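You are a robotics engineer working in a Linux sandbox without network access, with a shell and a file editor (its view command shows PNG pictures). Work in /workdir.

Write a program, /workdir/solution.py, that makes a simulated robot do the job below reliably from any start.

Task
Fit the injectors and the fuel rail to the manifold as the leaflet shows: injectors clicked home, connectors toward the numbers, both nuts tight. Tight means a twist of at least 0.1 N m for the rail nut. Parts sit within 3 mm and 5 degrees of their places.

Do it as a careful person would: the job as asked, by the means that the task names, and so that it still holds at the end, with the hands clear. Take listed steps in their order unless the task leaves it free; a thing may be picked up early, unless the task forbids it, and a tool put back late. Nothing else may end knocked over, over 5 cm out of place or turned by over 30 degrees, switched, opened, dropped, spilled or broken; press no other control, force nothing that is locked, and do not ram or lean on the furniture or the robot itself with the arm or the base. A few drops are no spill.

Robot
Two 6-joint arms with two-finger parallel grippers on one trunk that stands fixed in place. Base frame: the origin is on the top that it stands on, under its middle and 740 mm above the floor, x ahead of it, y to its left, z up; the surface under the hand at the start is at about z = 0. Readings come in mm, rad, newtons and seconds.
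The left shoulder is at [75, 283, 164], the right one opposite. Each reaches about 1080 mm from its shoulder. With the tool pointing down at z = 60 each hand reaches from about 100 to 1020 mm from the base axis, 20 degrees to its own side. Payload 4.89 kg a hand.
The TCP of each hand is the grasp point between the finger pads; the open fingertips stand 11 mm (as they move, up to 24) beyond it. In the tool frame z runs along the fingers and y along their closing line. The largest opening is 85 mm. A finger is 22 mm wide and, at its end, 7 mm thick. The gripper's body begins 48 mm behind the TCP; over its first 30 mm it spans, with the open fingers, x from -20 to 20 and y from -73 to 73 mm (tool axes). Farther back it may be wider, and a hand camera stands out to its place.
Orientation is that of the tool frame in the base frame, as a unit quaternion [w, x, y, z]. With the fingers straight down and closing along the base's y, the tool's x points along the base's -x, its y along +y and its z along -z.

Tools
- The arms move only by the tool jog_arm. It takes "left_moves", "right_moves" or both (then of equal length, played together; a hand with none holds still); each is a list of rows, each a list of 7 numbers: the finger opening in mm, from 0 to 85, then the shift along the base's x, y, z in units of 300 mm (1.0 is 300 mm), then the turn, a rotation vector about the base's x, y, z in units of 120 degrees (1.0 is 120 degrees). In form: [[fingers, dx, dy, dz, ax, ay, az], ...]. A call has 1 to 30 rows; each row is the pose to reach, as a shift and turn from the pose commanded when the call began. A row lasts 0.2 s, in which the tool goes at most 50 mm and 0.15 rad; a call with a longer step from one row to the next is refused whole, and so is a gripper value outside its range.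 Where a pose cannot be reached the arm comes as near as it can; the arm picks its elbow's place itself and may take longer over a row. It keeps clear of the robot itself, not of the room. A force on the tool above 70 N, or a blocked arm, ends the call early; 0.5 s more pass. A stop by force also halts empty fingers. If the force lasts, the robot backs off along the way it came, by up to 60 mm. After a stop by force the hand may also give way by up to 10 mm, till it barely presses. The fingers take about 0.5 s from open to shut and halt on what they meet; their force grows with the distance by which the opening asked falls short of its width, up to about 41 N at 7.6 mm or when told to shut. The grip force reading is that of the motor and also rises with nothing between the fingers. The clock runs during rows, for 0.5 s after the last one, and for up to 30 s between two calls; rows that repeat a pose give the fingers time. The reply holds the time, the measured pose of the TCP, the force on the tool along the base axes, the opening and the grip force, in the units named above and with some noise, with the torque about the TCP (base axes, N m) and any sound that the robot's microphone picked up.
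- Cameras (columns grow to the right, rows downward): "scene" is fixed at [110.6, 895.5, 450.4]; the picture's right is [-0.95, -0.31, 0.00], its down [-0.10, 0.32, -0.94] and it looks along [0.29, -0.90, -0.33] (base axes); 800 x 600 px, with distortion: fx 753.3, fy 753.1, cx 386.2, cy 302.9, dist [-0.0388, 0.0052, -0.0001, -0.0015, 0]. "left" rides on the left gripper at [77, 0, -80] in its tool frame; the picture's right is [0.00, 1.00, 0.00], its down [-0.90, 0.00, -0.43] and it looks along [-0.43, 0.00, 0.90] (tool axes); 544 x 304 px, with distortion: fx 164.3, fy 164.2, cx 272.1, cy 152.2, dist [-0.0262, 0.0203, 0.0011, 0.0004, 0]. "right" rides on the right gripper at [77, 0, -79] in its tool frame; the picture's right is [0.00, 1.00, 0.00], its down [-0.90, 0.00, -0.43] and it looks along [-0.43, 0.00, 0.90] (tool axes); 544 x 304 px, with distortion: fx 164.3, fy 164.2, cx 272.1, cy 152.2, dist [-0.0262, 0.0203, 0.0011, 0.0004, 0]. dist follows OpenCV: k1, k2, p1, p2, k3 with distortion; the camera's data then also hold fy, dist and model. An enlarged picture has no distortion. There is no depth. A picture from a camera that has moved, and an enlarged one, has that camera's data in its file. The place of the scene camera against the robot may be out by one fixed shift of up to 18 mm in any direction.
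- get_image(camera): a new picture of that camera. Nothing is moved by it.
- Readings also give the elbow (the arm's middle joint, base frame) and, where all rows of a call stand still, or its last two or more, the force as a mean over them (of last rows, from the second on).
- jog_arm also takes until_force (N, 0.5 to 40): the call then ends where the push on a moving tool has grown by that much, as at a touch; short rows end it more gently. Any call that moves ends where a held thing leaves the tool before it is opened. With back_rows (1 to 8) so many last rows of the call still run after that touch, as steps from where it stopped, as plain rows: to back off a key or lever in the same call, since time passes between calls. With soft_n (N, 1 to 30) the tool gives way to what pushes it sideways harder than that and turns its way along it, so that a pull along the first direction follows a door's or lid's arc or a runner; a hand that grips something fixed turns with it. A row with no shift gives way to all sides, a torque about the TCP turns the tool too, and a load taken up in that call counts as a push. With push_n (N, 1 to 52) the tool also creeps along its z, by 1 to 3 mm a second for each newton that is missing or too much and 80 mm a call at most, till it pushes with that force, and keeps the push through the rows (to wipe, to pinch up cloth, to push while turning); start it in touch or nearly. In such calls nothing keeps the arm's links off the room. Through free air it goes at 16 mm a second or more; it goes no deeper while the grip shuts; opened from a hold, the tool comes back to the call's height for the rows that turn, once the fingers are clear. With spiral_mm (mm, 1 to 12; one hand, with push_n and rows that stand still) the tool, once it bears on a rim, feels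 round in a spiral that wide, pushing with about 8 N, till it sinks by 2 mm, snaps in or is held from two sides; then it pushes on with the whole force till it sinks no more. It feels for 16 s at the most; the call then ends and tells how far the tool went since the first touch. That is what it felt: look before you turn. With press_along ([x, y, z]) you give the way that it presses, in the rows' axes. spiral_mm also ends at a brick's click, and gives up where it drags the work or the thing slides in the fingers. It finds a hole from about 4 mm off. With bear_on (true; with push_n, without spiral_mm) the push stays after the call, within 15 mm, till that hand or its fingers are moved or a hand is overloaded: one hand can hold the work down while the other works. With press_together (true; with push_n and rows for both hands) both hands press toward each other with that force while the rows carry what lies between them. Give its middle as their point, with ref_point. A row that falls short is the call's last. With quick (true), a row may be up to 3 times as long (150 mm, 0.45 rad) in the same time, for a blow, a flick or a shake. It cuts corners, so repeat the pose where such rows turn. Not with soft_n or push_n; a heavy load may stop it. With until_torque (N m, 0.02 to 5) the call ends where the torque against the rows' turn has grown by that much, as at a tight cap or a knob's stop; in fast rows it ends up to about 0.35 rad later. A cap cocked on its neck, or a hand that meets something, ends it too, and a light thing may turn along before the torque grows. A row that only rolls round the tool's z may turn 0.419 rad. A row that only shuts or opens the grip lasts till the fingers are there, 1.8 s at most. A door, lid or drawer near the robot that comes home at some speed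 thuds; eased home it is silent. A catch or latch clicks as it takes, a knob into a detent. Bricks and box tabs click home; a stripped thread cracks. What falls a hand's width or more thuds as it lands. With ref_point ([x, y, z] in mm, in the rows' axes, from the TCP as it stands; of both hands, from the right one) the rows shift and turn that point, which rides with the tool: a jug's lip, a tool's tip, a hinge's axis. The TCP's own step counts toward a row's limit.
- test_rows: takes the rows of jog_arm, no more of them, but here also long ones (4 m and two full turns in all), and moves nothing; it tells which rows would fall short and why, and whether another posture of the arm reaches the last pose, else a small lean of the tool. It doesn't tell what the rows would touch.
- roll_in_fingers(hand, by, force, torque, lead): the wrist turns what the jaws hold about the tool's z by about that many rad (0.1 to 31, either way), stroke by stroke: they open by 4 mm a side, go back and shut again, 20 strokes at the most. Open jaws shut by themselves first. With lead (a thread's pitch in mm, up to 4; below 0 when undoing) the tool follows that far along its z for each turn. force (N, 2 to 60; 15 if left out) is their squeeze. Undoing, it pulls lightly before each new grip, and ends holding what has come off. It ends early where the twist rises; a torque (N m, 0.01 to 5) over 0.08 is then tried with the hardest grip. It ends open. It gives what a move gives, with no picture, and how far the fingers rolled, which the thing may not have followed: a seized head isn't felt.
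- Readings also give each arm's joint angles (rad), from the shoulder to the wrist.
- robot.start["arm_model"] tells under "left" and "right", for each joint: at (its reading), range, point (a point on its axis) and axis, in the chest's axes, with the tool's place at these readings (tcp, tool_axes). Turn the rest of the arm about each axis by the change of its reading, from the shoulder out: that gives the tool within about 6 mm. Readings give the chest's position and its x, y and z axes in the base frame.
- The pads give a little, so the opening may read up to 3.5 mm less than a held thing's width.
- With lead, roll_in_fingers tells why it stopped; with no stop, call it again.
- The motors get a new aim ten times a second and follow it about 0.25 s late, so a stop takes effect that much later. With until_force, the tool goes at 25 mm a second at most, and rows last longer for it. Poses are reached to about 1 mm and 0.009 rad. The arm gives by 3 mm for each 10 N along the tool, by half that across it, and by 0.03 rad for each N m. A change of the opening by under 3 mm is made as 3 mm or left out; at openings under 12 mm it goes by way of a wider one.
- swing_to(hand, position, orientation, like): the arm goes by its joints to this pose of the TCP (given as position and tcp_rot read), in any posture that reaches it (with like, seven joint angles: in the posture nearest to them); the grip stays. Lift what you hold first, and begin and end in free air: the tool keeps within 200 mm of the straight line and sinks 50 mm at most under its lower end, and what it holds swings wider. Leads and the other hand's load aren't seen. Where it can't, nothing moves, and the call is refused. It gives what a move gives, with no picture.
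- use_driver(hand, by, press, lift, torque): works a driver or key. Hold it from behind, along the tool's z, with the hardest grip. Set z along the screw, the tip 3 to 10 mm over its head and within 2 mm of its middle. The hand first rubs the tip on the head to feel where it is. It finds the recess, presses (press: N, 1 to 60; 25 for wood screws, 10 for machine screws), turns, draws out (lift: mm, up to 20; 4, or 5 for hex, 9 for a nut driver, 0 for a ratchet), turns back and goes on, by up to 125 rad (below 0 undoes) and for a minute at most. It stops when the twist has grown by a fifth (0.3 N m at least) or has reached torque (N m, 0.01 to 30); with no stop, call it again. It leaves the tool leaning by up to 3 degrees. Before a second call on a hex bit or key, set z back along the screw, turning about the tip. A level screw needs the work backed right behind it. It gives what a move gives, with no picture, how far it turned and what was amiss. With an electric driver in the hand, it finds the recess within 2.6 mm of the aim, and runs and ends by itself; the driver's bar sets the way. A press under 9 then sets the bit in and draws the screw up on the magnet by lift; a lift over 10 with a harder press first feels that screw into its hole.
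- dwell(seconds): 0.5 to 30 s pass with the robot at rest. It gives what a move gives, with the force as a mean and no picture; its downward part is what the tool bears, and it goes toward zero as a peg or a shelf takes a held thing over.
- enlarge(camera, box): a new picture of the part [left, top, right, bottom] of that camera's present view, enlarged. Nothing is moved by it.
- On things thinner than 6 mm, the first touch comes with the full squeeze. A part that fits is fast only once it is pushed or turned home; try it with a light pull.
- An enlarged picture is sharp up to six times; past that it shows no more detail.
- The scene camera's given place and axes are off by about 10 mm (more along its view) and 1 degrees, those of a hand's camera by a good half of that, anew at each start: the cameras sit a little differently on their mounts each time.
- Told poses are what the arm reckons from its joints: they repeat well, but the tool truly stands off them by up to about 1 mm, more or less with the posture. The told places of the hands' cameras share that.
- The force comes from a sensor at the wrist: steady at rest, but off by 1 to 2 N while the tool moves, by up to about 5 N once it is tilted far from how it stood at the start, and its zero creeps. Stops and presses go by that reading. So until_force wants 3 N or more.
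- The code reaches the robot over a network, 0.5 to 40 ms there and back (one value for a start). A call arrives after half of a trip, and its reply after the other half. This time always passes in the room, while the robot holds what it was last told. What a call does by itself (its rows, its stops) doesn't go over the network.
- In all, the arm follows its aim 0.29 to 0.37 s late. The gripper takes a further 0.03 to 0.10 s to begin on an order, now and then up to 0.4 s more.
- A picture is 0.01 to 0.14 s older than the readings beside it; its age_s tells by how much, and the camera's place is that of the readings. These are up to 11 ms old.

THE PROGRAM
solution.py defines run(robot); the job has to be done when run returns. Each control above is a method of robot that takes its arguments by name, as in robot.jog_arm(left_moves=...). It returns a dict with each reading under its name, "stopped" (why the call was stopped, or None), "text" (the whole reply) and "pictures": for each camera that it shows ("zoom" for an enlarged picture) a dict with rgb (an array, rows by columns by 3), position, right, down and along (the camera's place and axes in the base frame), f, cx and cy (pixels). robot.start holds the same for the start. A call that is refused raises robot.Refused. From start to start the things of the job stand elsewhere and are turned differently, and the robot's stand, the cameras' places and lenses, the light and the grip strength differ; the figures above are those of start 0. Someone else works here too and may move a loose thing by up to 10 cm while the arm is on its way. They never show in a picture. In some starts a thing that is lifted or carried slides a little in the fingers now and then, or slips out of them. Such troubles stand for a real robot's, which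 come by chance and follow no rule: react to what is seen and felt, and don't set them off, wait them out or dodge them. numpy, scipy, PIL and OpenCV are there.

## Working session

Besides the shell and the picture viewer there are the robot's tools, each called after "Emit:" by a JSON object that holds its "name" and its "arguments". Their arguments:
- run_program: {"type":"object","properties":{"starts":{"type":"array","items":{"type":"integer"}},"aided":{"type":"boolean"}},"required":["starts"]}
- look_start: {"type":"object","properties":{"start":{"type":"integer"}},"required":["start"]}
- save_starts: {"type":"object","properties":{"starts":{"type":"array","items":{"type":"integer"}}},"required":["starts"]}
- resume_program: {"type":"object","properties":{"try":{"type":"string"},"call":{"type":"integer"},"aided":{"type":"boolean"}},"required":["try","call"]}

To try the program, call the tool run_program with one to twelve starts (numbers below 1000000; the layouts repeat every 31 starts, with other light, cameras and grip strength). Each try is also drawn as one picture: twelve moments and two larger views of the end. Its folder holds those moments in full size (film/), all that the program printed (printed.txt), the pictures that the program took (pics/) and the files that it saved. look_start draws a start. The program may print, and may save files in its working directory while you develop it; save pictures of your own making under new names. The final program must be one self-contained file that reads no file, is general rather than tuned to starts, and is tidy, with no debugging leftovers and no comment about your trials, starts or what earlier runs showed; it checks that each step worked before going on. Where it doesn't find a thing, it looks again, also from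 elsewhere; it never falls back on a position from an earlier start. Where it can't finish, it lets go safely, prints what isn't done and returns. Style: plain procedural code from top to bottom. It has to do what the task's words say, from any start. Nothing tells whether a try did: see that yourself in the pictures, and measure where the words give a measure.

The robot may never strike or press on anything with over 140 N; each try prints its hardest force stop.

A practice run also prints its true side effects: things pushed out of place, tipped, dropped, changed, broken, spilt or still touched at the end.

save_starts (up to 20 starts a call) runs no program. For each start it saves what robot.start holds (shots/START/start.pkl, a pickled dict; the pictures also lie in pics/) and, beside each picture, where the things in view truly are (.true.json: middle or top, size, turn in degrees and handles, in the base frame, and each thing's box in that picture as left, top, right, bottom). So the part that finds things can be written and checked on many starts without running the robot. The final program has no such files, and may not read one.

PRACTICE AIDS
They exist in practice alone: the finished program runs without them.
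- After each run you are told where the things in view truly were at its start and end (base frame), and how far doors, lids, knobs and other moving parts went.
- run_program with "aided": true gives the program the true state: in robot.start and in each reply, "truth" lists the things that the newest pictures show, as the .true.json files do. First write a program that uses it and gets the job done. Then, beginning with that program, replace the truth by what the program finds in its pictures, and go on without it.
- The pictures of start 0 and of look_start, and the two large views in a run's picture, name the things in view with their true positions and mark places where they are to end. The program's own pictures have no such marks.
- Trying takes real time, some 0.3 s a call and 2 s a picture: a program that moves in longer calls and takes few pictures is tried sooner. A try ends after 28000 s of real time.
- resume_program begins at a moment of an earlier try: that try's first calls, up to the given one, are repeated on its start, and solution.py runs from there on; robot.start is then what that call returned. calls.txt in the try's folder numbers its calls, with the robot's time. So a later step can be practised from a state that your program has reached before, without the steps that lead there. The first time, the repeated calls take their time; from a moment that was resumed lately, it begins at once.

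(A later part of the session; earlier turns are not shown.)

```bash
cd /workdir && wc -l src/*.py && cat dev/final.sh dev/r.sh dev/rr.sh && cat src/10_shapes.py src/20_vision.py
```

```text
  202 src/10_shapes.py
  220 src/20_vision.py
  299 src/30_arms.py
  232 src/40_look.py
  280 src/45_parts.py
  323 src/50_picking.py
  119 src/52_fitting.py
   90 src/55_injectors.py
   15 src/60_rail.py
   79 src/65_nuts.py
   95 src/70_run.py
 1954 total
#!/bin/bash
# final.sh : builds the clean solution.py
cd /workdir
cat src/[0-9]*.py | grep -vE "^\s*(log\(|checkpoint\(\)|steps = remaining\(steps\))" | sed 's/^    robot = begin(robot)$/    wake(robot)/' > solution.py
python3 -c "import solution" && wc -l solution.py && python3 dev/names.py solution.py
#!/bin/bash
# r.sh [checkpoint first-step [last-step]] : dev build, resuming if given
cd /workdir
if [ -n "$1" ]; then python3 -c "import sys; print('RESUME =', tuple(sys.argv[1:]))" "$@" > dev/_r.py; else : > dev/_r.py; fi
cat dev/_r.py $EXTRA > dev/_r2.py; dev/build.sh dev/_r2.py
#!/bin/bash
# rr.sh "run:call:first:last" ... : dev build that picks the fitting checkpoint
cd /workdir
python3 - "$@" > dev/_r.py <<'PY'
import sys
print('RESUME =', [(f"{r}/state{int(c):04d}.pkl", *s) for r, c, *s in (a.split(':') for a in sys.argv[1:])])
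PY
cat dev/_r.py $EXTRA > dev/_r2.py; dev/build.sh dev/_r2.py
"""Fit four injectors, the fuel rail and its two nuts to the manifold.

Lengths are in mm, angles in rad. A pose is a 4 x 4 matrix in the base frame.
"""
import contextlib
import functools
import itertools

import cv2
import numpy as np
from scipy import fft
from scipy.ndimage import map_coordinates
from scipy.optimize import least_squares
from scipy.spatial import ConvexHull
from scipy.spatial.transform import Rotation

# ---------------------------------------------------------------- poses


def pose(at=(0, 0, 0), turn=(0, 0, 0)):
    """A pose from a position and a rotation vector or matrix."""
    result = np.eye(4)
    turn = np.asarray(turn, float)
    result[:3, :3] = turn if turn.ndim == 2 else cv2.Rodrigues(turn)[0]
    result[:3, 3] = at
    return result


def inverse(frame):
    return pose(-frame[:3, :3].T @ frame[:3, 3], frame[:3, :3].T)


def place(frame, points):
    return np.asarray(points, float) @ frame[:3, :3].T + frame[:3, 3]


def shifted(frame, by):
    return pose(by) @ frame


def unit(vector):
    return vector / (np.linalg.norm(vector, axis=-1, keepdims=True) + 1e-12)


def turn_between(start, end):
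    return Rotation.from_matrix(end[:3, :3] @ start[:3, :3].T).as_rotvec()


def gap(a, b):
    """Distance and angle between two poses."""
    return np.linalg.norm(a[:3, 3] - b[:3, 3]), np.linalg.norm(turn_between(a, b))


def heading(frame):
    return np.arctan2(frame[1, 0], frame[0, 0])


def level(x, y, yaw, z=0.0):
    return pose((x, y, z), (0, 0, yaw))


# ---------------------------------------------------------------- shapes: lists of convex pieces


def piece(points, cue="any"):
    """A convex piece; its cue tells by what its outline is known in a picture."""
    points = np.asarray(points, float)
    hull = ConvexHull(points)
    edges = []
    for a, others in enumerate(hull.neighbors):
        for corner, b in enumerate(others):
            normal_a, normal_b = hull.equations[a, :3], hull.equations[b, :3]
            if a < b and normal_a @ normal_b < 0.9999:
                edges.append([*points[np.delete(hull.simplices[a], corner)], normal_a, normal_b])
    return {"points": points, "planes": np.unique(hull.equations.round(5), axis=0),
            "edges": np.array(edges), "cue": cue, "solid": True}


def box(xs, ys, zs, cue="any", frame=np.eye(4)):
    return piece(place(frame, list(itertools.product(xs, ys, zs))), cue)


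def lathe(profile, cue="any", frame=np.eye(4), sides=20):
    """A round piece about z from pairs of height and radius."""
    angles = np.arange(sides) * 2 * np.pi / sides
    return piece(place(frame, [(r * np.cos(a), r * np.sin(a), z) for z, r in profile for a in angles]), cue)


def hole(x, y, z, radius, facing=1):
    """The rim of a hole in a level face."""
    rim = lathe([(z - facing, radius), (z, radius)], frame=pose((x, y, 0)))
    edges = rim["edges"][(abs(rim["edges"][:, :2, 2] - z) < 0.1).all(1)]
    edges[:, 2:] = [(0, 0, facing), (0, 0, -facing)]
    return dict(rim, edges=edges, solid=False)


ALONG_X = pose(turn=(0, np.pi / 2, 0))
ALONG_Y = pose(turn=(-np.pi / 2, 0, 0))

# Manifold: the origin is on the table under the middle of the bores, the numbers face along -x.
BORES = (114.0, 38.0, -38.0, -114.0)
BORE_TOP = 52.0
STUDS = ((35.5, 76.0), (35.5, -76.0))
POST_TOP, STUD_TOP = 125.8, 146.6
MANIFOLD = [box((-30.2, 97.5), (-164.2, 164.2), (0, 8.2)), box((61.8, 72.3), (-146.8, 146.8), (8, 68.2))]
for y in BORES:
    MANIFOLD += [box((-15.8, 14), (y - 15.4, y + 15.4), (8, BORE_TOP - 0.4)), hole(0, y, BORE_TOP - 0.4, 8.6),
                 lathe([(14, 19), (82, 19)], frame=shifted(ALONG_X, (0, y, 32)))]
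for x, y in STUDS:
    MANIFOLD += [lathe([(8, 9.1), (POST_TOP, 9.1)], frame=pose((x, y, 0))),
                 lathe([(POST_TOP, 3.8), (STUD_TOP, 3.8)], frame=pose((x, y, 0)))]
for x, y in itertools.product((-20.4, 84.4), (-155, 155)):
    MANIFOLD.append(lathe([(8, 5.6), (11.6, 5.6)], frame=pose((x, y, 0)), sides=12))

# Injector: z runs from the nozzle to the inlet, the connector points along x.
INJECTOR = [lathe([(-38, 4.9), (-36.8, 6), (-19.7, 6)]),
            lathe([(-19.7, 9.5), (-4.2, 9.5)]),
            lathe([(-4.2, 10), (15.5, 10), (19.8, 5.9)], "orange"),
            lathe([(19.8, 5.8), (35, 5.8), (37.5, 4.7)]),
            lathe([(-33, 6.05), (-32.3, 6.7), (-31.5, 6.9), (-30.7, 6.7), (-30, 6.05)], "green"),
            lathe([(29, 5.85), (29.7, 6.6), (30.5, 6.8), (31.3, 6.6), (32, 5.85)], "green"),
            box((-18, 0), (-8, 8), (-5.2, 5.2), "orange", pose((22.1, 0, 9.4), (0, -0.36, 0)))]

# Rail: the origin is under the middle of its cups, the tabs point along x.
RAIL_TOP = 33.2
RAIL_ENDS = np.array([(0, -153.7, 24), (0, 143.3, 24)])
RAIL = [piece([(side * x, y, z) for side in (-1, 1) for y in (-140, 140)
               for x, z in ((7.8, 15), (9, 16.2), (9, 31.8), (7.8, 33))]),
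        lathe([(-167.5, 4.4), (-140, 4.4)], "brass", shifted(ALONG_Y, (0, 0, 24)), 10),
        lathe([(140, 6.4), (146.6, 6.4)], "brass", shifted(ALONG_Y, (0, 0, 24)), 10)]
for y in BORES:
    RAIL.append(lathe([(0, 11.5), (15, 11.5)], frame=pose((0, y, 0)), sides=12))
for x, y in STUDS:
    RAIL += [box((8, 48.8), (y - 12, y + 12), (30.5, RAIL_TOP)), hole(x, y, RAIL_TOP, 4.6)]

# Nut: the origin is under its flange, two corners lie on x.
NUT_TOP = 14.0
NUT = [lathe([(0, 9), (0.8, 9), (2.5, 6.5)], "brass"), lathe([(1, 7.5), (NUT_TOP, 7.5)], sides=6),
       hole(0, 0, NUT_TOP, 4.2), hole(0, 0, 0, 4.2, facing=-1)]

RACK = [box((-60, 60), (-60, 60), (0, 24))] + [hole(x, y, 24, 7.5) for x in (-36, 36) for y in (-36, 36)]

# Leaflet: the origin is under the middle of its front edge; the board leans back along x.
LEAFLET, WIDE_LEAFLET = ([piece([(x, y, z) for y in (-half, half) for x, z in ((0, 9), (1, 0), (155, 263), (152, 265))]),
                          piece([(x, y, z) for y in (-half, half) for x, z in ((4, 0), (193, 0), (156, 260))], None)]
                         for half in (210, 400))

MAST = [lathe([(0, 54), (100, 54)], sides=12), box((-115, 78), (-29, 29), (95, 127)),
        lathe([(0, 24), (900, 24)], frame=pose((10, 0, 100), (0, -0.27, 0)), sides=8)]


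def fingertip(opening):
    """How far the fingertips stand beyond the TCP."""
    return np.sqrt(57.15 ** 2 - (opening / 2 - 6) ** 2) - 32.9


@functools.lru_cache(None)
def gripper_shape(opening):
    half, tip = opening / 2, fingertip(opening)
    elbow = np.interp(opening, (0, 30, 85), (62, 68, 72))
    shape = [box((-20, 20), (-42, 42), (-98, -48)), lathe([(-190, 39), (-98, 39)], sides=10),
             box((-55, 99), (-16, 16), (-125, -81))]
    for side in (-1, 1):
        shape += [box((-11, 11), (side * half, side * (half + 7)), (tip - 38, tip)),
                  box((-8, 8), (side * (half + 7), side * (half + 14)), (tip - 40, tip - 6)),
                  piece([(x, side * y, z) for width, y, z in
                         ((14, half + 1, tip - 39), (14, half + 14, tip - 37), (14, half + 33, tip - 44),
                          (20, elbow, -70), (20, elbow, -90), (20, 8, -80), (20, half + 1, tip - 50))
                         for x in (-width, width)])]
    return shape


def cloud(shape, spacing=9.0):
    """Points along the edges of a shape."""
    points = [np.linspace(start, end, int(np.linalg.norm(end - start) / spacing) + 2)
              for part in shape if part["solid"] for start, end, _, _ in part["edges"]]
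    points = np.concatenate(points)
    corners = np.concatenate([part["points"] for part in shape if part["solid"] and len(part["points"]) < 30] + [points[:1]])
    return np.vstack([corners, points[np.unique((points / spacing * 1.5).round(), axis=0, return_index=True)[1]]])


@functools.lru_cache(None)
def gripper_cloud(opening):
    shape = gripper_shape(opening)
    return np.vstack([cloud(shape), cloud(shape[3::3], 4.0)])


def distance_to(shape, frame, points, beyond=60.0):
    """How far points are from a shape at the least; exact enough only where that is less than beyond."""
    parts = [part for part in shape if part["solid"]]
    corners = np.concatenate([part["points"] for part in parts])
    local = place(inverse(frame), points)
    result = np.maximum(corners.min(0) - local, local - corners.max(0)).max(-1)
    near = result < beyond
    if near.any():
        planes = np.concatenate([part["planes"] for part in parts]).astype(np.float32)
        firsts = np.cumsum([0] + [len(part["planes"]) for part in parts[:-1]])
        outside = planes[:, :3] @ local[near].T.astype(np.float32) + planes[:, 3:]
        result[near] = np.min([block.max(0) for block in np.split(outside, firsts[1:])], 0)
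    return result


# ---------------------------------------------------------------- pictures

# For each hand, the true camera in the frame of the camera that the robot tells.
mounts = {"left": np.eye(4), "right": np.eye(4)}
NO_COVER = ([], np.zeros((0, 3)), np.zeros(0))


def make_view(picture, hand, cover):
    """A picture with its colour maps; cover is what may hide things in it, as for hidden()."""
    rgb = cv2.GaussianBlur(picture["rgb"].astype(np.float32), (0, 0), 0.8)
    red, green, blue = np.moveaxis(rgb / (rgb.sum(2, keepdims=True) + 25), 2, 0)
    # Overexposed orange is a pale yellow.
    pale = np.clip((rgb[..., 0] - 215) / 30, 0, 1) * np.clip(((rgb[..., :1] - rgb[..., 1:] - (10, 45)) / (20, 40)).min(2), 0, 1)
    orange = np.clip(np.minimum(red - green, (red - blue) / 1.6) / 0.2, pale, 1).astype(np.float32)
    maps = {"any": np.log(rgb + 25), "orange": orange[..., None],
            "green": np.clip((green - np.maximum(red, blue) + 0.02) / 0.12, 0, 1)[..., None],
            "brass": np.clip((np.minimum(red, green) - blue + 0.04) / 0.16, 0, 1)[..., None]}
    u, _, vt = np.linalg.svd(np.array([picture["right"], picture["down"], picture["along"]], float).T)
    return {"maps": maps, "hand": hand, "cover": cover, "told": pose(picture["position"], u @ vt),
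            "f": picture["f"], "centre": np.array([picture["cx"], picture["cy"]]),
            "size": np.array(rgb.shape[1::-1])}


def camera_of(view):
    return view["told"] @ mounts[view["hand"]]


def project(view, points, camera=None):
    local = place(inverse(camera_of(view) if camera is None else camera), points)
    return view["centre"] + view["f"] * local[..., :2] / np.maximum(local[..., 2:], 1e-3)


def on_level(view, pixels, height):
    """The points at this height that rows of pixels show."""
    camera = camera_of(view)
    rays = np.insert((pixels - view["centre"]) / view["f"], 2, 1, axis=1) @ camera[:3, :3].T
    return camera[:3, 3] + rays * (height - camera[2, 3]) / np.minimum(rays[:, 2:], -1e-3)


def sample(view, layer, points):
    """The values of a picture's layer where it shows the points."""
    return map_coordinates(layer, np.moveaxis(project(view, points)[..., ::-1], -1, 0), order=1)


def in_picture(view, pixels, border=2):
    return ((pixels > border) & (pixels < view["size"] - 1 - border)).all(-1)


def behind(part, eye, points, margin):
    """Which points a piece, grown by the margin, hides from the eye."""
    planes = part["planes"]
    at_eye = planes[:, :3] @ eye + planes[:, 3] - margin
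    at_end = points @ planes[:, :3].T + planes[:, 3] - margin
    cross = at_eye / np.where(at_eye == at_end, 1e-9, at_eye - at_end)
    enters = np.where((at_eye > 0) & (at_end <= 0), cross, 0).max(1)
    leaves = np.where((at_eye <= 0) & (at_end > 0), cross, 1).min(1)
    return (enters < leaves) & ~((at_eye > 0) & (at_end > 0)).any(1) & (at_eye > 0).any()


def hidden(cover, eye, points, margin=1.5):
    """Which points a cover hides from the eye. A cover is a list of shapes with poses, and balls with radii."""
    things, balls, radii = cover
    rays, balls = points - eye, balls - eye
    nearest = np.clip(rays @ balls.T / (rays * rays).sum(1, keepdims=True), 0, 1)[..., None] * rays[:, None]
    result = (np.linalg.norm(nearest - balls, axis=2) < radii).any(1)
    for shape, frame in things:
        local_eye, local = place(inverse(frame), eye), place(inverse(frame), points)
        for part in shape:
            if part["solid"]:
                result |= behind(part, local_eye, local, margin)
    return result


def visible(view, points):
    seen = in_picture(view, project(view, points))
    seen[seen] = ~hidden(view["cover"], camera_of(view)[:3, 3], points[seen], 0.0)
    return seen


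def outline(shape, frame, view, spacing=4.0):
    """The visible edge points of a shape in its own frame, with their pixels, outward normals and cues."""
    eye = place(inverse(frame), camera_of(view)[:3, 3])
    found = []
    for part in shape:
        if part["cue"] is None:
            continue
        start, end, normal_a, normal_b = np.moveaxis(part["edges"], 1, 0)
        facing_a, facing_b = (((eye - start) * n).sum(1) > 0 for n in (normal_a, normal_b))
        drawn, outward = facing_a != facing_b, normal_a + normal_b
        if part["cue"] == "any":
            drawn |= facing_a & facing_b & ((normal_a * normal_b).sum(1) < 0.3)
        elif part["cue"] != "brass":
            rims = facing_a & facing_b & (np.maximum(abs(normal_a[:, 2]), abs(normal_b[:, 2])) > 0.99)
            drawn, outward = drawn | rims, np.where(rims[:, None], outward * (0, 0, 1), outward)
        start, span, outward = start[drawn], (end - start)[drawn], outward[drawn]
        sight = start + span / 2 - eye
        length = view["f"] * np.linalg.norm(np.cross(span, sight), axis=1) / (sight * sight).sum(1) + 1e-6
        ends = np.cumsum(length)
        walked = np.arange(spacing / 2, min(length.sum(), 4000), spacing)
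        edge = np.searchsorted(ends, walked)
        points = start[edge] + span[edge] * (1 - (ends[edge] - walked) / length[edge])[:, None]
        seen = in_picture(view, project(view, place(frame, points)), 4)
        for other in shape:
            if other is not part and other["solid"]:
                seen &= ~behind(other, eye, points, -0.15)
                if other["cue"] == part["cue"] == "orange":
                    seen &= ~behind(other, eye, eye + (points - eye) * 2, 0.3)
        found.append((points[seen], unit(span[edge][seen]), outward[edge][seen], np.full(seen.sum(), part["cue"], "U6")))
    points, ways, outward, cues = (np.concatenate(column) for column in zip(*found))
    seen = ~hidden(view["cover"], camera_of(view)[:3, 3], place(frame, points))
    points, ways, outward, cues = points[seen], ways[seen], outward[seen], cues[seen]
    pixels, along, away = (project(view, place(frame, points + nudge * 0.1)) for nudge in (0, ways, outward))
    normals = unit(along - pixels)[:, ::-1] * (1, -1)
    normals *= np.where(((away - pixels) * normals).sum(1) < 0, -1, 1)[:, None]
    return points, pixels, normals, cues


def seek_edges(view, pixels, normals, cues, reach):
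    """Looks across each expected edge; gives the offsets of the edges found and their weights."""
    steps = np.arange(-reach - 1, reach + 1.01, 0.5)
    offsets, weights = np.zeros(len(pixels)), np.zeros(len(pixels))
    for cue in set(cues):
        own = cues == cue
        spots = pixels[own, None, None] + normals[own, None, None] * steps[:, None, None]
        spots = (spots + (normals[own, ::-1] * (1, -1))[:, None, None] * np.array([[-1.2], [0], [1.2]]))[..., ::-1]
        profile = np.stack([map_coordinates(layer, np.moveaxis(spots, -1, 0), order=1, mode="nearest").mean(2)
                            for layer in np.moveaxis(view["maps"][cue], 2, 0)], -1)
        fall = profile[:, :-2] - profile[:, 2:]
        strength = np.linalg.norm(fall, axis=2) if cue == "any" else fall[..., 0]
        before, middle, after = strength[:, :-2], strength[:, 1:-1], strength[:, 2:]
        peaks = np.where((middle >= before) & (middle > after), np.maximum(middle, 0), 0)
        best = (np.sqrt(peaks) * np.exp(-(steps[2:-2] / (1.3 * reach)) ** 2)).argmax(1)
        pick = np.arange(len(best)), best
        bend = np.minimum(before[pick] - 2 * middle[pick] + after[pick], -1e-6)
        offsets[own] = steps[2:-2][best] + np.clip(0.25 * (before[pick] - after[pick]) / bend, -0.5, 0.5)
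        weights[own] = np.clip((peaks[pick] - 0.025) / 0.08, 0, 1)
    return offsets, weights


ON_TABLE = np.array([30, 30, 1e-3, 1e-6, 1e-6, 0.5])
FREE = np.array([30, 30, 30, 0.5, 0.5, 0.5])
MOUNT_SPREAD = np.array([6, 6, 6, 0.015, 0.015, 0.015])
SLACK = 0.5


def fit(shape, frame, views, spread=FREE, reaches=(8, 5, 3, 2, 2), with_mount=False):
    """Moves a shape until its outline lies on the edges in the views.

    spread tells how far the pose may be off along and about the shape's own axes. Each camera may stand a
    little off its told place; with with_mount its mount is adjusted too. Gives the pose and the share of the
    outline that lies on an edge.
    """
    hand, first_mount = views[0]["hand"], mounts[views[0]["hand"]]
    spread = np.concatenate([spread, MOUNT_SPREAD if with_mount else np.full(6, 1e-9), np.full(2 * len(views), SLACK)])
    change, share = np.zeros(len(spread)), 0.0

    def misses(values, k, points, pixels, normals):
        mount = first_mount if with_mount else mounts[views[k]["hand"]]
        camera = views[k]["told"] @ mount @ pose(values[6:9] + (*values[12 + 2 * k:14 + 2 * k], 0), values[9:12])
        return ((project(views[k], place(frame @ pose(values[:3], values[3:6]), points), camera) - pixels) * normals).sum(1)

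    for reach in reaches:
        miss, found, slopes = [], [], []
        for k, view in enumerate(views):
            view = dict(view, told=view["told"] @ pose((*change[12 + 2 * k:14 + 2 * k], 0)))
            *match, cues = outline(shape, frame @ pose(change[:3], change[3:6]), view)
            offsets, weights = seek_edges(view, *match[1:], cues, reach)
            now = misses(change, k, *match)
            slopes.append(np.zeros((len(now), len(change))))
            for column in [*range(12 if with_mount else 6), 12 + 2 * k, 13 + 2 * k]:
                slopes[-1][:, column] = (misses(change + 1e-4 * (np.arange(len(change)) == column), k, *match) - now) / 1e-4
            miss.append(now - offsets)
            found.append(weights)
        miss, found, slopes = np.concatenate(miss), np.concatenate(found), np.vstack(slopes)
        if len(found) < 12:
            return frame, 0.0
        step = np.zeros(len(change))
        for width in reach * np.array([0.8, 0.5, 0.35, 0.35, 0.35]):
            weight = found / (1 + ((miss + slopes @ step) / width) ** 2) ** 2 / 4
            step = -np.linalg.solve(slopes.T * weight @ slopes + np.diag(spread ** -2),
                                    slopes.T * weight @ miss + change / spread ** 2)
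        change += step
        share = float(np.mean(found * (abs(miss + slopes @ step) < 0.65 * reach)))
        if with_mount:
            mounts[hand] = first_mount @ pose(change[6:9], change[9:12])
    return frame @ pose(change[:3], change[3:6]), share


def edge_field(layers, blur):
    """Edge directions as doubled angles, nearly free of contrast."""
    dx, dy = (cv2.Sobel(layers, cv2.CV_32F, *order).reshape(layers.shape) / 8 for order in ((1, 0), (0, 1)))
    field = np.stack([(dx * dx - dy * dy).sum(2), 2 * (dx * dy).sum(2)], -1)
    return cv2.GaussianBlur(field / ((dx * dx + dy * dy).sum(2, keepdims=True) + 0.04 ** 2), (0, 0), blur)


def edge_strength(field, pixels, normals):
    """How clearly an edge field has edges at these pixels with these normals."""
    ways, spots = (normals @ (1, 1j)) ** 2, np.moveaxis(pixels[..., ::-1], -1, 0)
    return ways.real * map_coordinates(field[..., 0], spots, order=1) + ways.imag * map_coordinates(field[..., 1], spots, order=1)


def slide(shape, frame, view, reach, turns=(0.0,)):
    """Tries shifts of a shape across the picture, at these turns about the vertical; gives the best pose."""
    camera = camera_of(view)
    scale = view["f"] / place(inverse(camera), frame[:3, 3])[2]
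    span = int(reach * scale)
    field = np.pad(edge_field(view["maps"]["any"], 1.5), ((span, span), (span, span), (0, 0)))
    best = (-np.inf, frame)
    for turn in turns:
        turned = pose(frame[:3, 3], pose(turn=(0, 0, turn))[:3, :3] @ frame[:3, :3])
        _, pixels, normals, _ = outline(shape, turned, view, 6)
        score = np.zeros((2 * span + 1, 2 * span + 1), np.float32)
        for (column, row), (nx, ny) in zip(pixels.round().astype(int), normals):
            score += field[row:row + 2 * span + 1, column:column + 2 * span + 1] @ np.float32([nx * nx - ny * ny, 2 * nx * ny])
        row, column = np.unravel_index(score.argmax(), score.shape)
        if score.max() > best[0]:
            best = (score.max(), shifted(turned, camera[:3, :2] @ [column - span, row - span] / scale))
    return best[1]
```

```bash
cd /workdir && cat src/30_arms.py src/40_look.py
```

```text
# ---------------------------------------------------------------- the arms and what is around them

HANDS = ("left", "right")
OTHER = {"left": "right", "right": "left"}
# The left arm is the mirror image of the right one.
MIRROR = {"left": np.array([1.0, -1.0, 1.0]), "right": np.ones(3)}
SHOULDER = np.array([60.0, -420.0, 164.0])
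UPPER_ARM, FOREARM, SIDESTEP, WRIST, HAND = 425.0, 392.0, 134.0, 100.0, 242.0
LOWEST = np.array([-2.9, -1.6, 0.2, -1.1, 0.25, -2.99])
HIGHEST = np.array([2.9, 1.9, 2.74, 4.7, 2.89, 2.99])
DOWNWARD = np.diag([-1.0, 1.0, -1.0])
DOWN = np.array([0.0, 0.0, -1.0])
UP = -DOWN
GIVE = 0.3      # how far the arm gives along the tool, for each newton

reading = {}    # the robot's newest readings
aims = {}       # the pose that each hand was last told
openings = {}   # the opening that each hand was last told
world = {}      # name: (shape, pose) of everything that stands or lies on the table
held = {}       # hand: (shape, pose in the tool frame)
leads = []      # poses near which a part has gone missing


class Trouble(Exception):
    """A step did not work."""


class Dropped(Exception):
    """A part has left the fingers."""


def tool_pose(hand):
    w, x, y, z = reading[hand + "_tcp_rot"]
    return pose(reading[hand + "_position"], Rotation.from_quat([x, y, z, w]).as_matrix())


def joints_of(hand):
    return np.delete(reading[hand + "_joint angles"], 2)


def width_of(hand):
    return int(np.clip(round(reading[hand + "_opening"]), 0, 85))


def forward(hand, joints):
    """For rows of joint angles: the tool poses, and the links as centres and radii of balls."""
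    q = np.atleast_2d(joints).T
    ahead = np.stack([np.cos(q[0]), np.sin(q[0]), 0 * q[0]], 1)
    side = np.cross(UP, ahead)
    pitch = q[1] + q[2] - q[3]
    turn = Rotation.from_euler("ZYX", np.stack([q[0], pitch, np.pi / 2 - q[4]], 1))
    axes = (turn * Rotation.from_rotvec(np.outer(q[5], DOWN))).as_matrix() @ DOWNWARD
    link, tool_z = turn.apply([1, 0, 0]), axes[:, :, 2]
    hub = SHOULDER + 0 * ahead
    root = hub + 138 * side
    elbow = root + UPPER_ARM * (np.sin(q[1])[:, None] * ahead + np.outer(np.cos(q[1]), UP))
    wrist1 = elbow - 131 * side + FOREARM * (np.sin(q[1] + q[2])[:, None] * ahead + np.outer(np.cos(q[1] + q[2]), UP))
    wrist2 = wrist1 + 127 * side
    wrist3 = wrist2 + WRIST * link
    limbs = [(hub - 160 * UP, hub - 160 * UP, 77, 1), (hub - 110 * UP, hub + 15 * UP, 62, 5), (hub, root + 20 * side, 62, 5),
             (root, elbow, 53, 13), (elbow + 20 * side, elbow - 125 * side, 61, 5), (elbow - 131 * side, wrist1, 43, 13),
             (wrist1 - 22 * side, wrist2, 44, 6), (wrist2 - 22 * link, wrist3, 44, 5),
             (wrist3 - 22 * tool_z, wrist3 + 50 * tool_z, 43, 3)]
    centres = np.concatenate([np.linspace(start, end, count, axis=1) for start, end, _, count in limbs], 1)
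    tools = np.tile(np.eye(4), (len(ahead), 1, 1))
    tools[:, :3, :3] = axes * np.outer(MIRROR[hand], MIRROR[hand])
    tools[:, :3, 3] = (wrist3 + HAND * tool_z) * MIRROR[hand]
    return tools, centres * MIRROR[hand], np.repeat([limb[2] for limb in limbs], [limb[3] for limb in limbs])


# The balls of forward() by the part of the arm.
UPPER, LOWER, MOVING, WRISTS = slice(0, 24), slice(29, 42), slice(11, None), slice(42, None)
# The robot keeps farther off its joints' housings than their size would ask.
HALO = np.repeat([12, 22, 20, 28, 8, 22, 20, 2, 12, 0], [1, 5, 5, 2, 9, 2, 5, 13, 6, 8])


def solve(hand, tools):
    """Joint angles for tool poses, in the arm's present kind of posture; a row of nan where there are none."""
    tools = np.reshape(tools, (-1, 4, 4))
    axes = tools[:, :3, :3] * np.outer(MIRROR[hand], MIRROR[hand])
    wrist = tools[:, :3, 3] * MIRROR[hand] - HAND * axes[:, :, 2] - SHOULDER
    with np.errstate(invalid="ignore"):
        reach = np.sqrt(wrist[:, 0] ** 2 + wrist[:, 1] ** 2 - SIDESTEP ** 2)
        swing = np.arctan2(wrist[:, 1], wrist[:, 0]) - np.arctan2(SIDESTEP, reach)
        rest = Rotation.from_rotvec(np.outer(np.nan_to_num(swing), DOWN)).as_matrix() @ axes @ DOWNWARD
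        pitch = np.arctan2(rest[:, 0, 2], rest[:, 2, 2])
        ahead, up = reach - WRIST * np.cos(pitch), wrist[:, 2] + WRIST * np.sin(pitch)
        elbow = np.arccos((ahead ** 2 + up ** 2 - UPPER_ARM ** 2 - FOREARM ** 2) / (2 * UPPER_ARM * FOREARM))
        lean = np.arctan2(ahead, up) - np.arctan2(FOREARM * np.sin(elbow), UPPER_ARM + FOREARM * np.cos(elbow))
        joints = np.stack([swing, lean, elbow, lean + elbow - pitch, np.arccos(-rest[:, 1, 2].clip(-1, 1)),
                           -np.arctan2(rest[:, 1, 0], rest[:, 1, 1])], 1)
        joints = (joints - LOWEST) % (2 * np.pi) + LOWEST
        joints[~(joints <= HIGHEST).all(1)] = np.nan
    return joints


def ball_gaps(points, radii, centres, sizes):
    """For each row of points, its least distance from a row of balls."""
    squares = (points ** 2).sum(-1)[:, :, None] + (centres ** 2).sum(-1)[:, None] - 2 * points @ np.swapaxes(centres, 1, 2)
    return (np.sqrt(np.maximum(squares, 0)) - np.reshape(radii, (-1, 1)) - sizes).min((1, 2))


def height_of(centres):
    """For rows of an arm's balls, how far its joints' housings are over the table."""
    return centres[:, MOVING, 2].min(1) - 72


def clearance(hand, joints, opening, skip=(), other=None, loads=None):
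    """For rows of joint angles, the least room between the arm with its load and everything else.

    other gives the joints and the opening of the other arm, loads what the hands hold; both as now if left out.
    """
    loads = held if loads is None else loads
    tools, centres, radii = forward(hand, joints)
    local = gripper_cloud(opening)
    margins = np.clip(-local[:, 2] / 20, 0, 5)
    if hand in loads:
        carried = place(loads[hand][1], cloud(loads[hand][0]))
        local, margins = np.vstack([local, carried]), np.append(margins, np.zeros(len(carried)))
    tips = local @ np.swapaxes(tools[:, :3, :3], 1, 2) + tools[:, None, :3, 3]
    points = np.concatenate([centres[:, MOVING], tips], 1)
    sizes = np.append(radii[MOVING] + 4, margins)
    other_joints, other_opening = other or (joints_of(OTHER[hand]), width_of(OTHER[hand]))
    other_tools, other_centres, _ = forward(OTHER[hand], other_joints)
    things = [thing for name, thing in world.items() if name not in skip]
    things.append((gripper_shape(other_opening), other_tools[0]))
    if OTHER[hand] in loads:
        things.append((loads[OTHER[hand]][0], other_tools[0] @ loads[OTHER[hand]][1]))
    room = [(points[..., 2] - sizes).min(1), height_of(centres), (840 - abs(points[..., 1]) - sizes).min(1),
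            (points[..., 0] + 450 - sizes).min(1)]
    room += [(distance_to(shape, frame, points, sizes + 20) - sizes).min(1) for shape, frame in things]
    radii = radii + HALO
    other_tips = place(other_tools[0], gripper_cloud(other_opening)[::3])[None]
    room += [ball_gaps(points, np.append(radii[MOVING], margins), other_centres, radii) - 8,
             ball_gaps(centres, radii, other_tips, 8),
             ball_gaps(tips, margins, centres[:, UPPER], radii[UPPER]) - 5,
             ball_gaps(tips, margins, centres[:, LOWER], radii[LOWER]),
             ball_gaps(centres[:, WRISTS], radii[WRISTS], centres[:, :6], radii[:6]) - 5]
    return np.minimum(np.min(room, 0), 20.0)


def between(hand, start, end, step=18.0):
    """Joint angles from start to end, so that no part of the arm goes much over a step at a time."""
    rough = np.linspace(start, end, 6)
    tools, centres, _ = forward(hand, rough)
    spots = np.concatenate([centres, tools[:, None, :3, 3]], 1)
    spin = abs(end[5] - start[5]) * (170 if hand in held and held[hand][0] is RAIL else 100)
    length = np.linalg.norm(np.diff(spots, axis=0), axis=2).max(1).sum() + spin
    return np.linspace(start, end, int(length / step) + 2)


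def route(hand, goal, opening):
    """A clear way through joint space from where the arm is, as a list of corners; None if there is none."""
    start = joints_of(hand)
    ends = np.array([start, goal])
    end_spots = forward(hand, ends)[0][:, :3, 3]
    end_room = clearance(hand, ends, opening)

    def is_clear(a, b):
        way = between(hand, a, b)
        for part in (way[2::5], np.delete(way, np.s_[2::5], 0)):
            if len(part):
                away = np.linalg.norm(forward(hand, part)[0][:, None, :3, 3] - end_spots, axis=2)
                need = np.minimum((end_room - 1.5 + 0.15 * away).min(1), 15)
                if (clearance(hand, part, opening) < need).any():
                    return False
        return True

    if is_clear(start, goal):
        return [start, goal]
    chance = np.random.default_rng(0)
    trees = [[[start]], [[goal]]]
    for attempt in range(160):
        own, far = trees[attempt % 2], trees[1 - attempt % 2]
        if attempt < 8:
            branch = own[-1]
            corner = solve(hand, shifted(forward(hand, branch[-1])[0][0], UP * 70))[0]
        else:
            branch = own[chance.integers(len(own))]
            corner = branch[-1] + (far[0][0] - branch[-1]) * chance.uniform(0, 0.7, 6) + chance.normal(0, 0.1 + attempt / 400, 6)
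            corner = corner.clip(LOWEST, HIGHEST)
        if np.isnan(corner).any() or clearance(hand, corner, opening)[0] < 15 or not is_clear(branch[-1], corner):
            continue
        own.append(branch + [corner])
        for meeting in sorted(far, key=lambda way: np.linalg.norm(way[-1] - corner))[:3]:
            if is_clear(corner, meeting[-1]):
                way = own[-1] + meeting[::-1]
                return way if attempt % 2 == 0 else way[::-1]
    return None


# ---------------------------------------------------------------- moving


def note(reply):
    reading.update({key: value for key, value in reply.items() if key != "pictures"})
    return reply


def jog(robot, hand, poses, opening=None, **options):
    """One call through these tool poses; the opening stays as it was told unless one is given."""
    if opening is not None:
        openings[hand] = opening
    rows = [[float(value) for value in (openings[hand], *(goal[:3, 3] - aims[hand][:3, 3]) / 300,
                                        *turn_between(aims[hand], goal) / np.radians(120))] for goal in poses]
    reply = note(robot.jog_arm(**{hand + "_moves": rows}, **options))
    reached = tool_pose(hand)
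    far, turned = gap(reached, poses[-1])
    if "push_n" in options:
        aims[hand] = reached @ pose((0, 0, GIVE * options["push_n"] + 2))
    elif reply["stopped"] or far > 2 or turned > 0.025:
        aims[hand] = reached
    else:
        aims[hand] = blend(poses[-1], reached, 0.2)
    for holder in list(held):
        if reading[holder + "_opening"] < 5:
            leads.append(tool_pose(holder) @ held.pop(holder)[1])
            raise Dropped(f"the part has slipped out of the {holder} hand")
    return reply


def blend(start, end, share):
    return pose(start[:3, 3] + share * (end[:3, 3] - start[:3, 3]),
                pose(turn=share * turn_between(start, end))[:3, :3] @ start[:3, :3])


def line(start, end, step=20.0):
    far, turned = gap(start, end)
    count = int(max(far / step, turned / 0.1)) + 1
    return [blend(start, end, (k + 1) / count) for k in range(count)]


def follow(robot, hand, poses, opening=None, **options):
    """Goes through poses in as many calls as they need; raises Trouble where the hand doesn't get there."""
    while poses:
        count = 1
        while count < min(len(poses), 30) and gap(aims[hand], poses[count])[1] < 2.5:
            count += 1
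        reply = jog(robot, hand, poses[:count], opening, **options)
        if not reply["stopped"] and 2 < gap(tool_pose(hand), poses[count - 1])[0] < 20:
            reply = jog(robot, hand, line(aims[hand], poses[count - 1]), opening, **options)
        far, turned = gap(tool_pose(hand), poses[count - 1])
        if reply["stopped"] or far > 5 or turned > 0.05:
            raise Trouble(f"the {hand} hand stopped short: {reply['stopped']}")
        poses = poses[count:]


def straight(robot, hand, goal, opening=None, step=20.0, **options):
    follow(robot, hand, line(aims[hand], goal, step), opening, **options)


def travel(robot, hand, goal, opening=None):
    """Takes the hand to a pose by a clear way."""
    joints = solve(hand, goal)[0]
    if opening is not None and hand not in held:
        width = max(opening, width_of(hand))
    else:
        width = width_of(hand)
    corners = None if np.isnan(joints).any() else route(hand, joints, int(width))
    if corners is None:
        raise Trouble(f"no clear way for the {hand} arm")
    way = np.concatenate([between(hand, a, b, 6.0) for a, b in zip(corners, corners[1:])])
    tools = forward(hand, way)[0]
    tools[0], tools[-1] = aims[hand], goal
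    poses, last = [], 0
    for k in range(1, len(way)):
        far, turned = gap(tools[last], tools[k])
        if k - 1 > last and (far > 46 or turned > 0.14 or abs(way[k] - way[last]).max() > 0.2):
            last = k - 1
            poses.append(tools[last])
    follow(robot, hand, poses + [goal, goal], opening)


def set_fingers(robot, hand, opening, rows=2):
    aim = aims[hand]
    jog(robot, hand, [aim] * rows, opening)
    aims[hand] = aim


def parked(hand, swing=-0.7):
    """A compact posture above the table's side."""
    return np.array([swing, -0.35, 1.5, 1.15, np.pi / 2, 0.0])


def withdraw(robot, hand):
    """Takes a hand to its own side of the table's middle."""
    tools = np.array([level(240, -160 * MIRROR[hand][1], yaw, 240) @ pose(turn=DOWNWARD) for yaw in np.arange(8) * np.pi / 4])
    costs = np.nan_to_num(np.linalg.norm(solve(hand, tools) - joints_of(hand), axis=1), nan=99)
    travel(robot, hand, tools[costs.argmin()])


def park(robot, hand, swing=-0.7):
    joints = parked(hand, swing)
    if abs(joints_of(hand) - joints).max() > 0.05:
        try:
            travel(robot, hand, forward(hand, joints)[0][0])
        except Trouble:
            withdraw(robot, OTHER[hand])
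            travel(robot, hand, forward(hand, joints)[0][0])
# ---------------------------------------------------------------- looking

lenses = {}     # hand: a whole view of its camera, with the camera's told place in the tool frame
manifolds = {}  # hand: the manifold's pose as that arm reckons it
# The ray of the hand camera that looks are aimed along passes well clear of the fingers.
SIGHT = pose(turn=(0, -0.17, 0))


def camera_at(hand, tools):
    return tools @ lenses[hand]["in tool"] @ mounts[hand]


def corners(shape, frame, margin=0.0):
    """Points that enclose a shape with a margin."""
    points = np.concatenate([part["points"] for part in shape])
    points = points[ConvexHull(points).vertices]
    return (place(frame, points)[:, None] + margin * np.vstack([np.eye(3), -np.eye(3)])).reshape(-1, 3)


def cover_of(skip, **postures):
    """Both arms, in these postures or as they stand, and all things but those named in skip."""
    things, balls = [thing for name, thing in world.items() if name not in skip and name != "unknown"], []
    for hand in HANDS:
        tools, centres, radii = forward(hand, postures.get(hand, joints_of(hand)))
        things.append((gripper_shape(width_of(hand)), tools[0] if hand in postures else tool_pose(hand)))
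        balls.append(centres[0])
    return things, np.vstack(balls), np.tile(radii, 2)


def snap(robot, hand, points, skip=()):
    """An enlarged picture of these points from where the hand is. Things named in skip hide nothing."""
    size = lenses[hand]["size"]
    pixels = project(lenses[hand], points, camera_at(hand, tool_pose(hand))).clip(0, size)
    low, high = pixels.min(0), pixels.max(0)
    half = size / 2 * np.clip(((high - low) / size).max(), 1 / 6, 1)
    middle = np.clip((low + high) / 2, half, size - half)
    reply = robot.enlarge(camera=hand, box=[float(value) for value in (*(middle - half), *(middle + half))])
    return make_view(reply["pictures"]["zoom"], hand, cover_of(skip))


def slant(toward, angle):
    """A direction that leans from straight down by an angle, toward a heading."""
    return np.array([np.sin(angle) * np.cos(toward), np.sin(angle) * np.sin(toward), -np.cos(angle)])


def ring(angle, count=8):
    return [slant(2 * np.pi * k / count, angle) for k in range(count)]


def leaning(direction):
    """The turn that takes straight down to a direction."""
    return pose(turn=unit(np.cross(DOWN, direction)) * np.arccos(np.clip(DOWN @ direction, -1, 1)))


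def vantages(hand, points, distance, directions, skip=(), yaws=np.arange(12) * np.pi / 6, prefer=1.5):
    """Tool poses that see the points along one of the directions: the handy ones with a free view first.

    prefer tells how much the first direction is preferred.
    """
    middle = (points.min(0) + points.max(0)) / 2
    camera = camera_at(hand, np.eye(4))[:3, 3]
    tools, costs = [], []
    for direction, yaw in itertools.product(directions, yaws):
        axes = (leaning(direction) @ level(0, 0, yaw) @ pose(turn=DOWNWARD) @ inverse(SIGHT))[:3, :3]
        tools.append(pose(middle - direction * distance - axes @ camera, axes))
        costs.append(prefer * np.linalg.norm(direction - directions[0]))
    tools, joints = np.array(tools), solve(hand, tools)
    costs = np.array(costs) + 0.5 * np.linalg.norm((joints - joints_of(hand)) * (1.5, 1, 1, 0.7, 0.7, 0.5), axis=1)
    usable = np.flatnonzero(~np.isnan(costs))
    usable = usable[np.argsort(costs[usable])][:48]
    if len(usable):
        usable = usable[clearance(hand, joints[usable], max(width_of(hand), 60)) >= 15]
    spots = points[:: max(1, len(points) // 24)]
    for k in usable:
        blocked = hidden(cover_of(skip, **{hand: joints[k]}), camera_at(hand, tools[k])[:3, 3], spots, 0.0)
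        across = place(inverse(tools[k] @ pose(camera) @ SIGHT), spots)
        costs[k] += 5 * np.mean(blocked | (abs(across[:, 0] / across[:, 2]) > 0.5))
    return [tools[k] for k in usable[np.argsort(costs[usable])]]


def move_to_see(robot, hand, points, distance, directions, skip=(), **choice):
    for tool in vantages(hand, points, distance, directions, skip, **choice)[:4]:
        try:
            return travel(robot, hand, tool, 60)
        except Trouble:
            continue
    raise Trouble(f"the {hand} hand finds no place to look from")


def look(robot, hand, points, distance, directions, margin=0.0, skip=(), **choice):
    """Goes where the points are seen well and takes their picture."""
    move_to_see(robot, hand, points, distance, directions, skip, **choice)
    return snap(robot, hand, (points[:, None] + margin * np.vstack([np.eye(3), -np.eye(3)])).reshape(-1, 3), skip)


# ---------------------------------------------------------------- finding things

TABLE = ((-50.0, 800.0), (-720.0, 720.0))
CELL = 3.0
GRID = [np.arange(low - 60, high + 60, CELL) for low, high in TABLE]
ROUGH = np.array([30, 30, 30, 0.02, 0.02, 0.5])


def plan_view(views, height):
    """The edges of the views, merged into one map of the table at this height."""
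    grid = np.stack([*np.meshgrid(*GRID, indexing="ij"), np.full((len(GRID[0]), len(GRID[1])), height)], -1)
    total, count = 0, 0
    for view in views:
        pixels, coarse = project(view, grid).astype(np.float32), grid[::4, ::4]
        seen = visible(view, coarse.reshape(-1, 3)).reshape(coarse.shape[:2]).astype(np.float32)
        seen = cv2.resize(seen, grid.shape[1::-1]) * in_picture(view, pixels)
        field = edge_field(cv2.remap(view["maps"]["any"], pixels, None, cv2.INTER_LINEAR, borderMode=cv2.BORDER_REPLICATE), 1.0)
        total, count = total + (1j * field[..., 1] - field[..., 0]) * seen, count + seen
    return total / np.maximum(count, 1)


def search(shape, views, heights, yaws, spread=ON_TABLE):
    """Finds a shape anywhere on the table by its level edges at these heights; gives its pose and the share seen."""
    size = [fft.next_fast_len(len(axis)) for axis in GRID]
    above = dict(views[0], told=pose((0, 0, 9000), np.diag([1, -1, -1])) @ inverse(mounts[views[0]["hand"]]),
                 f=9000.0, centre=np.full(2, 500), size=np.full(2, 1000), cover=NO_COVER)
    points, _, normals, _ = outline(shape, np.eye(4), above, CELL)
    layers = []
    for height in heights:
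        own = abs(points[:, 2] - height) < 5
        layers.append((fft.fft2(plan_view(views, height), size).astype(np.complex64),
                       points[own, :2] @ (1, 1j), (normals[own] @ (1, -1j)) ** 2))
    peaks = []
    for yaw in yaws:
        total = 0
        for spectrum, spots, ways in layers:
            stencil, spots = np.zeros(size, np.complex64), spots * np.exp(1j * yaw) / CELL
            stencil[spots.real.round().astype(int), spots.imag.round().astype(int)] = ways * np.exp(2j * yaw)
            total = total + spectrum * fft.fft2(stencil).conj()
        score = fft.ifft2(total).real[:len(GRID[0]), :len(GRID[1])]
        score *= np.outer(*((axis + span.min() > low - 20) & (axis + span.max() < high + 20)
                            for axis, span, (low, high) in zip(GRID, place(level(0, 0, yaw), points).T, TABLE)))
        for _ in range(3):
            row, column = np.unravel_index(score.argmax(), score.shape)
            peaks.append((score[row, column], level(GRID[0][row], GRID[1][column], yaw)))
            score[max(row - 12, 0):row + 13, max(column - 12, 0):column + 13] = 0
    guesses, fits = [], []
    for _, guess in sorted(peaks, key=lambda peak: -peak[0]):
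        if len(guesses) == 7 or any((np.array(gap(guess, other)) < (36, 0.2)).all() for other in guesses):
            continue
        guesses.append(guess)
        showing = [view for view in views if visible(view, corners(shape, guess, 3)).any()]
        if showing:
            frame, share = fit(shape, guess, showing, spread, (5, 4, 3, 2))
            fits.append((share * sum(len(outline(shape, frame, view)[0]) for view in showing), share, frame))
    _, share, frame = max(fits, key=lambda found: found[0], default=(0, 0.0, np.eye(4)))
    return flatten(frame), share


def flatten(frame):
    return level(frame[0, 3], frame[1, 3], heading(frame))


def patch(x, y, half_x, half_y):
    return np.array([(x + dx, y + dy, 0.0) for dx in np.linspace(-half_x, half_x, 4) for dy in np.linspace(-half_y, half_y, 5)])


def calibrate(robot, hand):
    """Finds how the hand's camera sits on its mount, and the manifold's pose, from several sides of the manifold."""
    manifold = world["manifold"][1]
    outward = np.pi / 2 if hand == "left" else -np.pi / 2
    views, seen = [], []
    for yaw, toward, angle, distance in ((0, 0, 0, 330), (0, 0, 0.45, 260), (0.8, outward + np.pi, 0.3, 300),
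                                         (1.55, np.pi, 0.2, 330), (-0.8, np.pi, 0.35, 300), (-1.55, outward + np.pi, 0.3, 330)):
        directions = [slant(toward, angle), slant(toward, angle / 2)] + ring(0.3)
        view = look(robot, hand, corners(MANIFOLD, manifold), distance, directions, 15, ("manifold",),
                    yaws=heading(manifold) + yaw + np.array([0, 0.2, -0.2]))
        turns = (0,) if views else np.radians([-3, -1.5, 0, 1.5, 3])
        guesses = [slide(MANIFOLD, shifted(manifold, UP * rise), view, 28, turns) for rise in ((0,) if views else (-14, 0, 14))]
        found, share = max((fit(MANIFOLD, guess, [view], ROUGH) for guess in guesses), key=lambda result: result[1])
        if share < 0.4:
            continue
        views.append(view)
        seen.append(place(inverse(camera_of(view)) @ found, corners(MANIFOLD[:1], np.eye(4))))

        def misses(values):
            mount, frame = pose(values[:3], values[3:6]), level(*values[6:])
            return np.concatenate([values[:6] / MOUNT_SPREAD] + [
                (place(one["told"] @ mount, points) - corners(MANIFOLD[:1], frame)).ravel() / 4 for one, points in zip(views, seen)])

        values = least_squares(misses, [0, 0, 0, 0, 0, 0, *manifold[:2, 3], heading(manifold)]).x
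        mounts[hand], manifold = pose(values[:3], values[3:6]), level(*values[6:])
    if len(views) < 4:
        raise Trouble("the manifold isn't seen well enough")
    manifold, _ = fit(MANIFOLD, manifold, views, ON_TABLE, (4, 3, 2, 2), with_mount=True)
    manifolds[hand] = flatten(manifold)
    world["manifold"] = (MANIFOLD, manifolds[hand])


def find_manifold(robot):
    for hand, y in (("left", 100), ("right", -100), ("left", 300), ("right", -300)):
        park(robot, OTHER[hand])
        view = look(robot, hand, patch(350, y, 170, 400), 520, [DOWN] + ring(0.25))
        found, share = search(MANIFOLD, [view], (8, 52, 68), np.radians(np.arange(0, 360, 4)), ROUGH)
        if share > 0.4:
            world["manifold"] = (MANIFOLD, found)
            return
    raise Trouble("the manifold isn't found")


def find_leaflet(robot, roughly=False):
    """The leaflet stands beyond the manifold and faces the robot. While it is known roughly, it counts as much wider."""
    for hand, y in (("left", 120), ("right", -50), ("left", 300), ("right", 150)):
        park(robot, OTHER[hand])
        view = look(robot, hand, patch(600, y, 120, 420), 560, [slant(0, 0.3)] + ring(0.4), 60, ["leaflet"])
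        found, share = search(LEAFLET, [view], range(9, 170, 20), np.radians(np.arange(-45, 46, 2)), ROUGH)
        both_ends = visible(view, place(found, [(20, -215, 45), (20, 215, 45)])).all()
        if (roughly and share > 0.55) or (both_ends and share > 0.75):
            world["leaflet"] = (WIDE_LEAFLET if roughly else LEAFLET, found)
            world.pop("unknown", None)
            return
    raise Trouble("the leaflet isn't found")


def wake(robot):
    """Takes the first readings and lifts both hands above everything."""
    note(robot.start)
    world.update(mast=(MAST, np.eye(4)), unknown=([box((300, 900), TABLE[1], (0, 280))], np.eye(4)))
    for hand in HANDS:
        aims[hand], openings[hand] = tool_pose(hand), 85
        lenses[hand] = make_view(robot.start["pictures"][hand], hand, NO_COVER)
        lenses[hand]["in tool"] = inverse(tool_pose(hand)) @ lenses[hand]["told"]
    for hand in HANDS:
        if aims[hand][2, 3] < 350:
            straight(robot, hand, shifted(aims[hand], UP * (350 - aims[hand][2, 3])), step=40)
```

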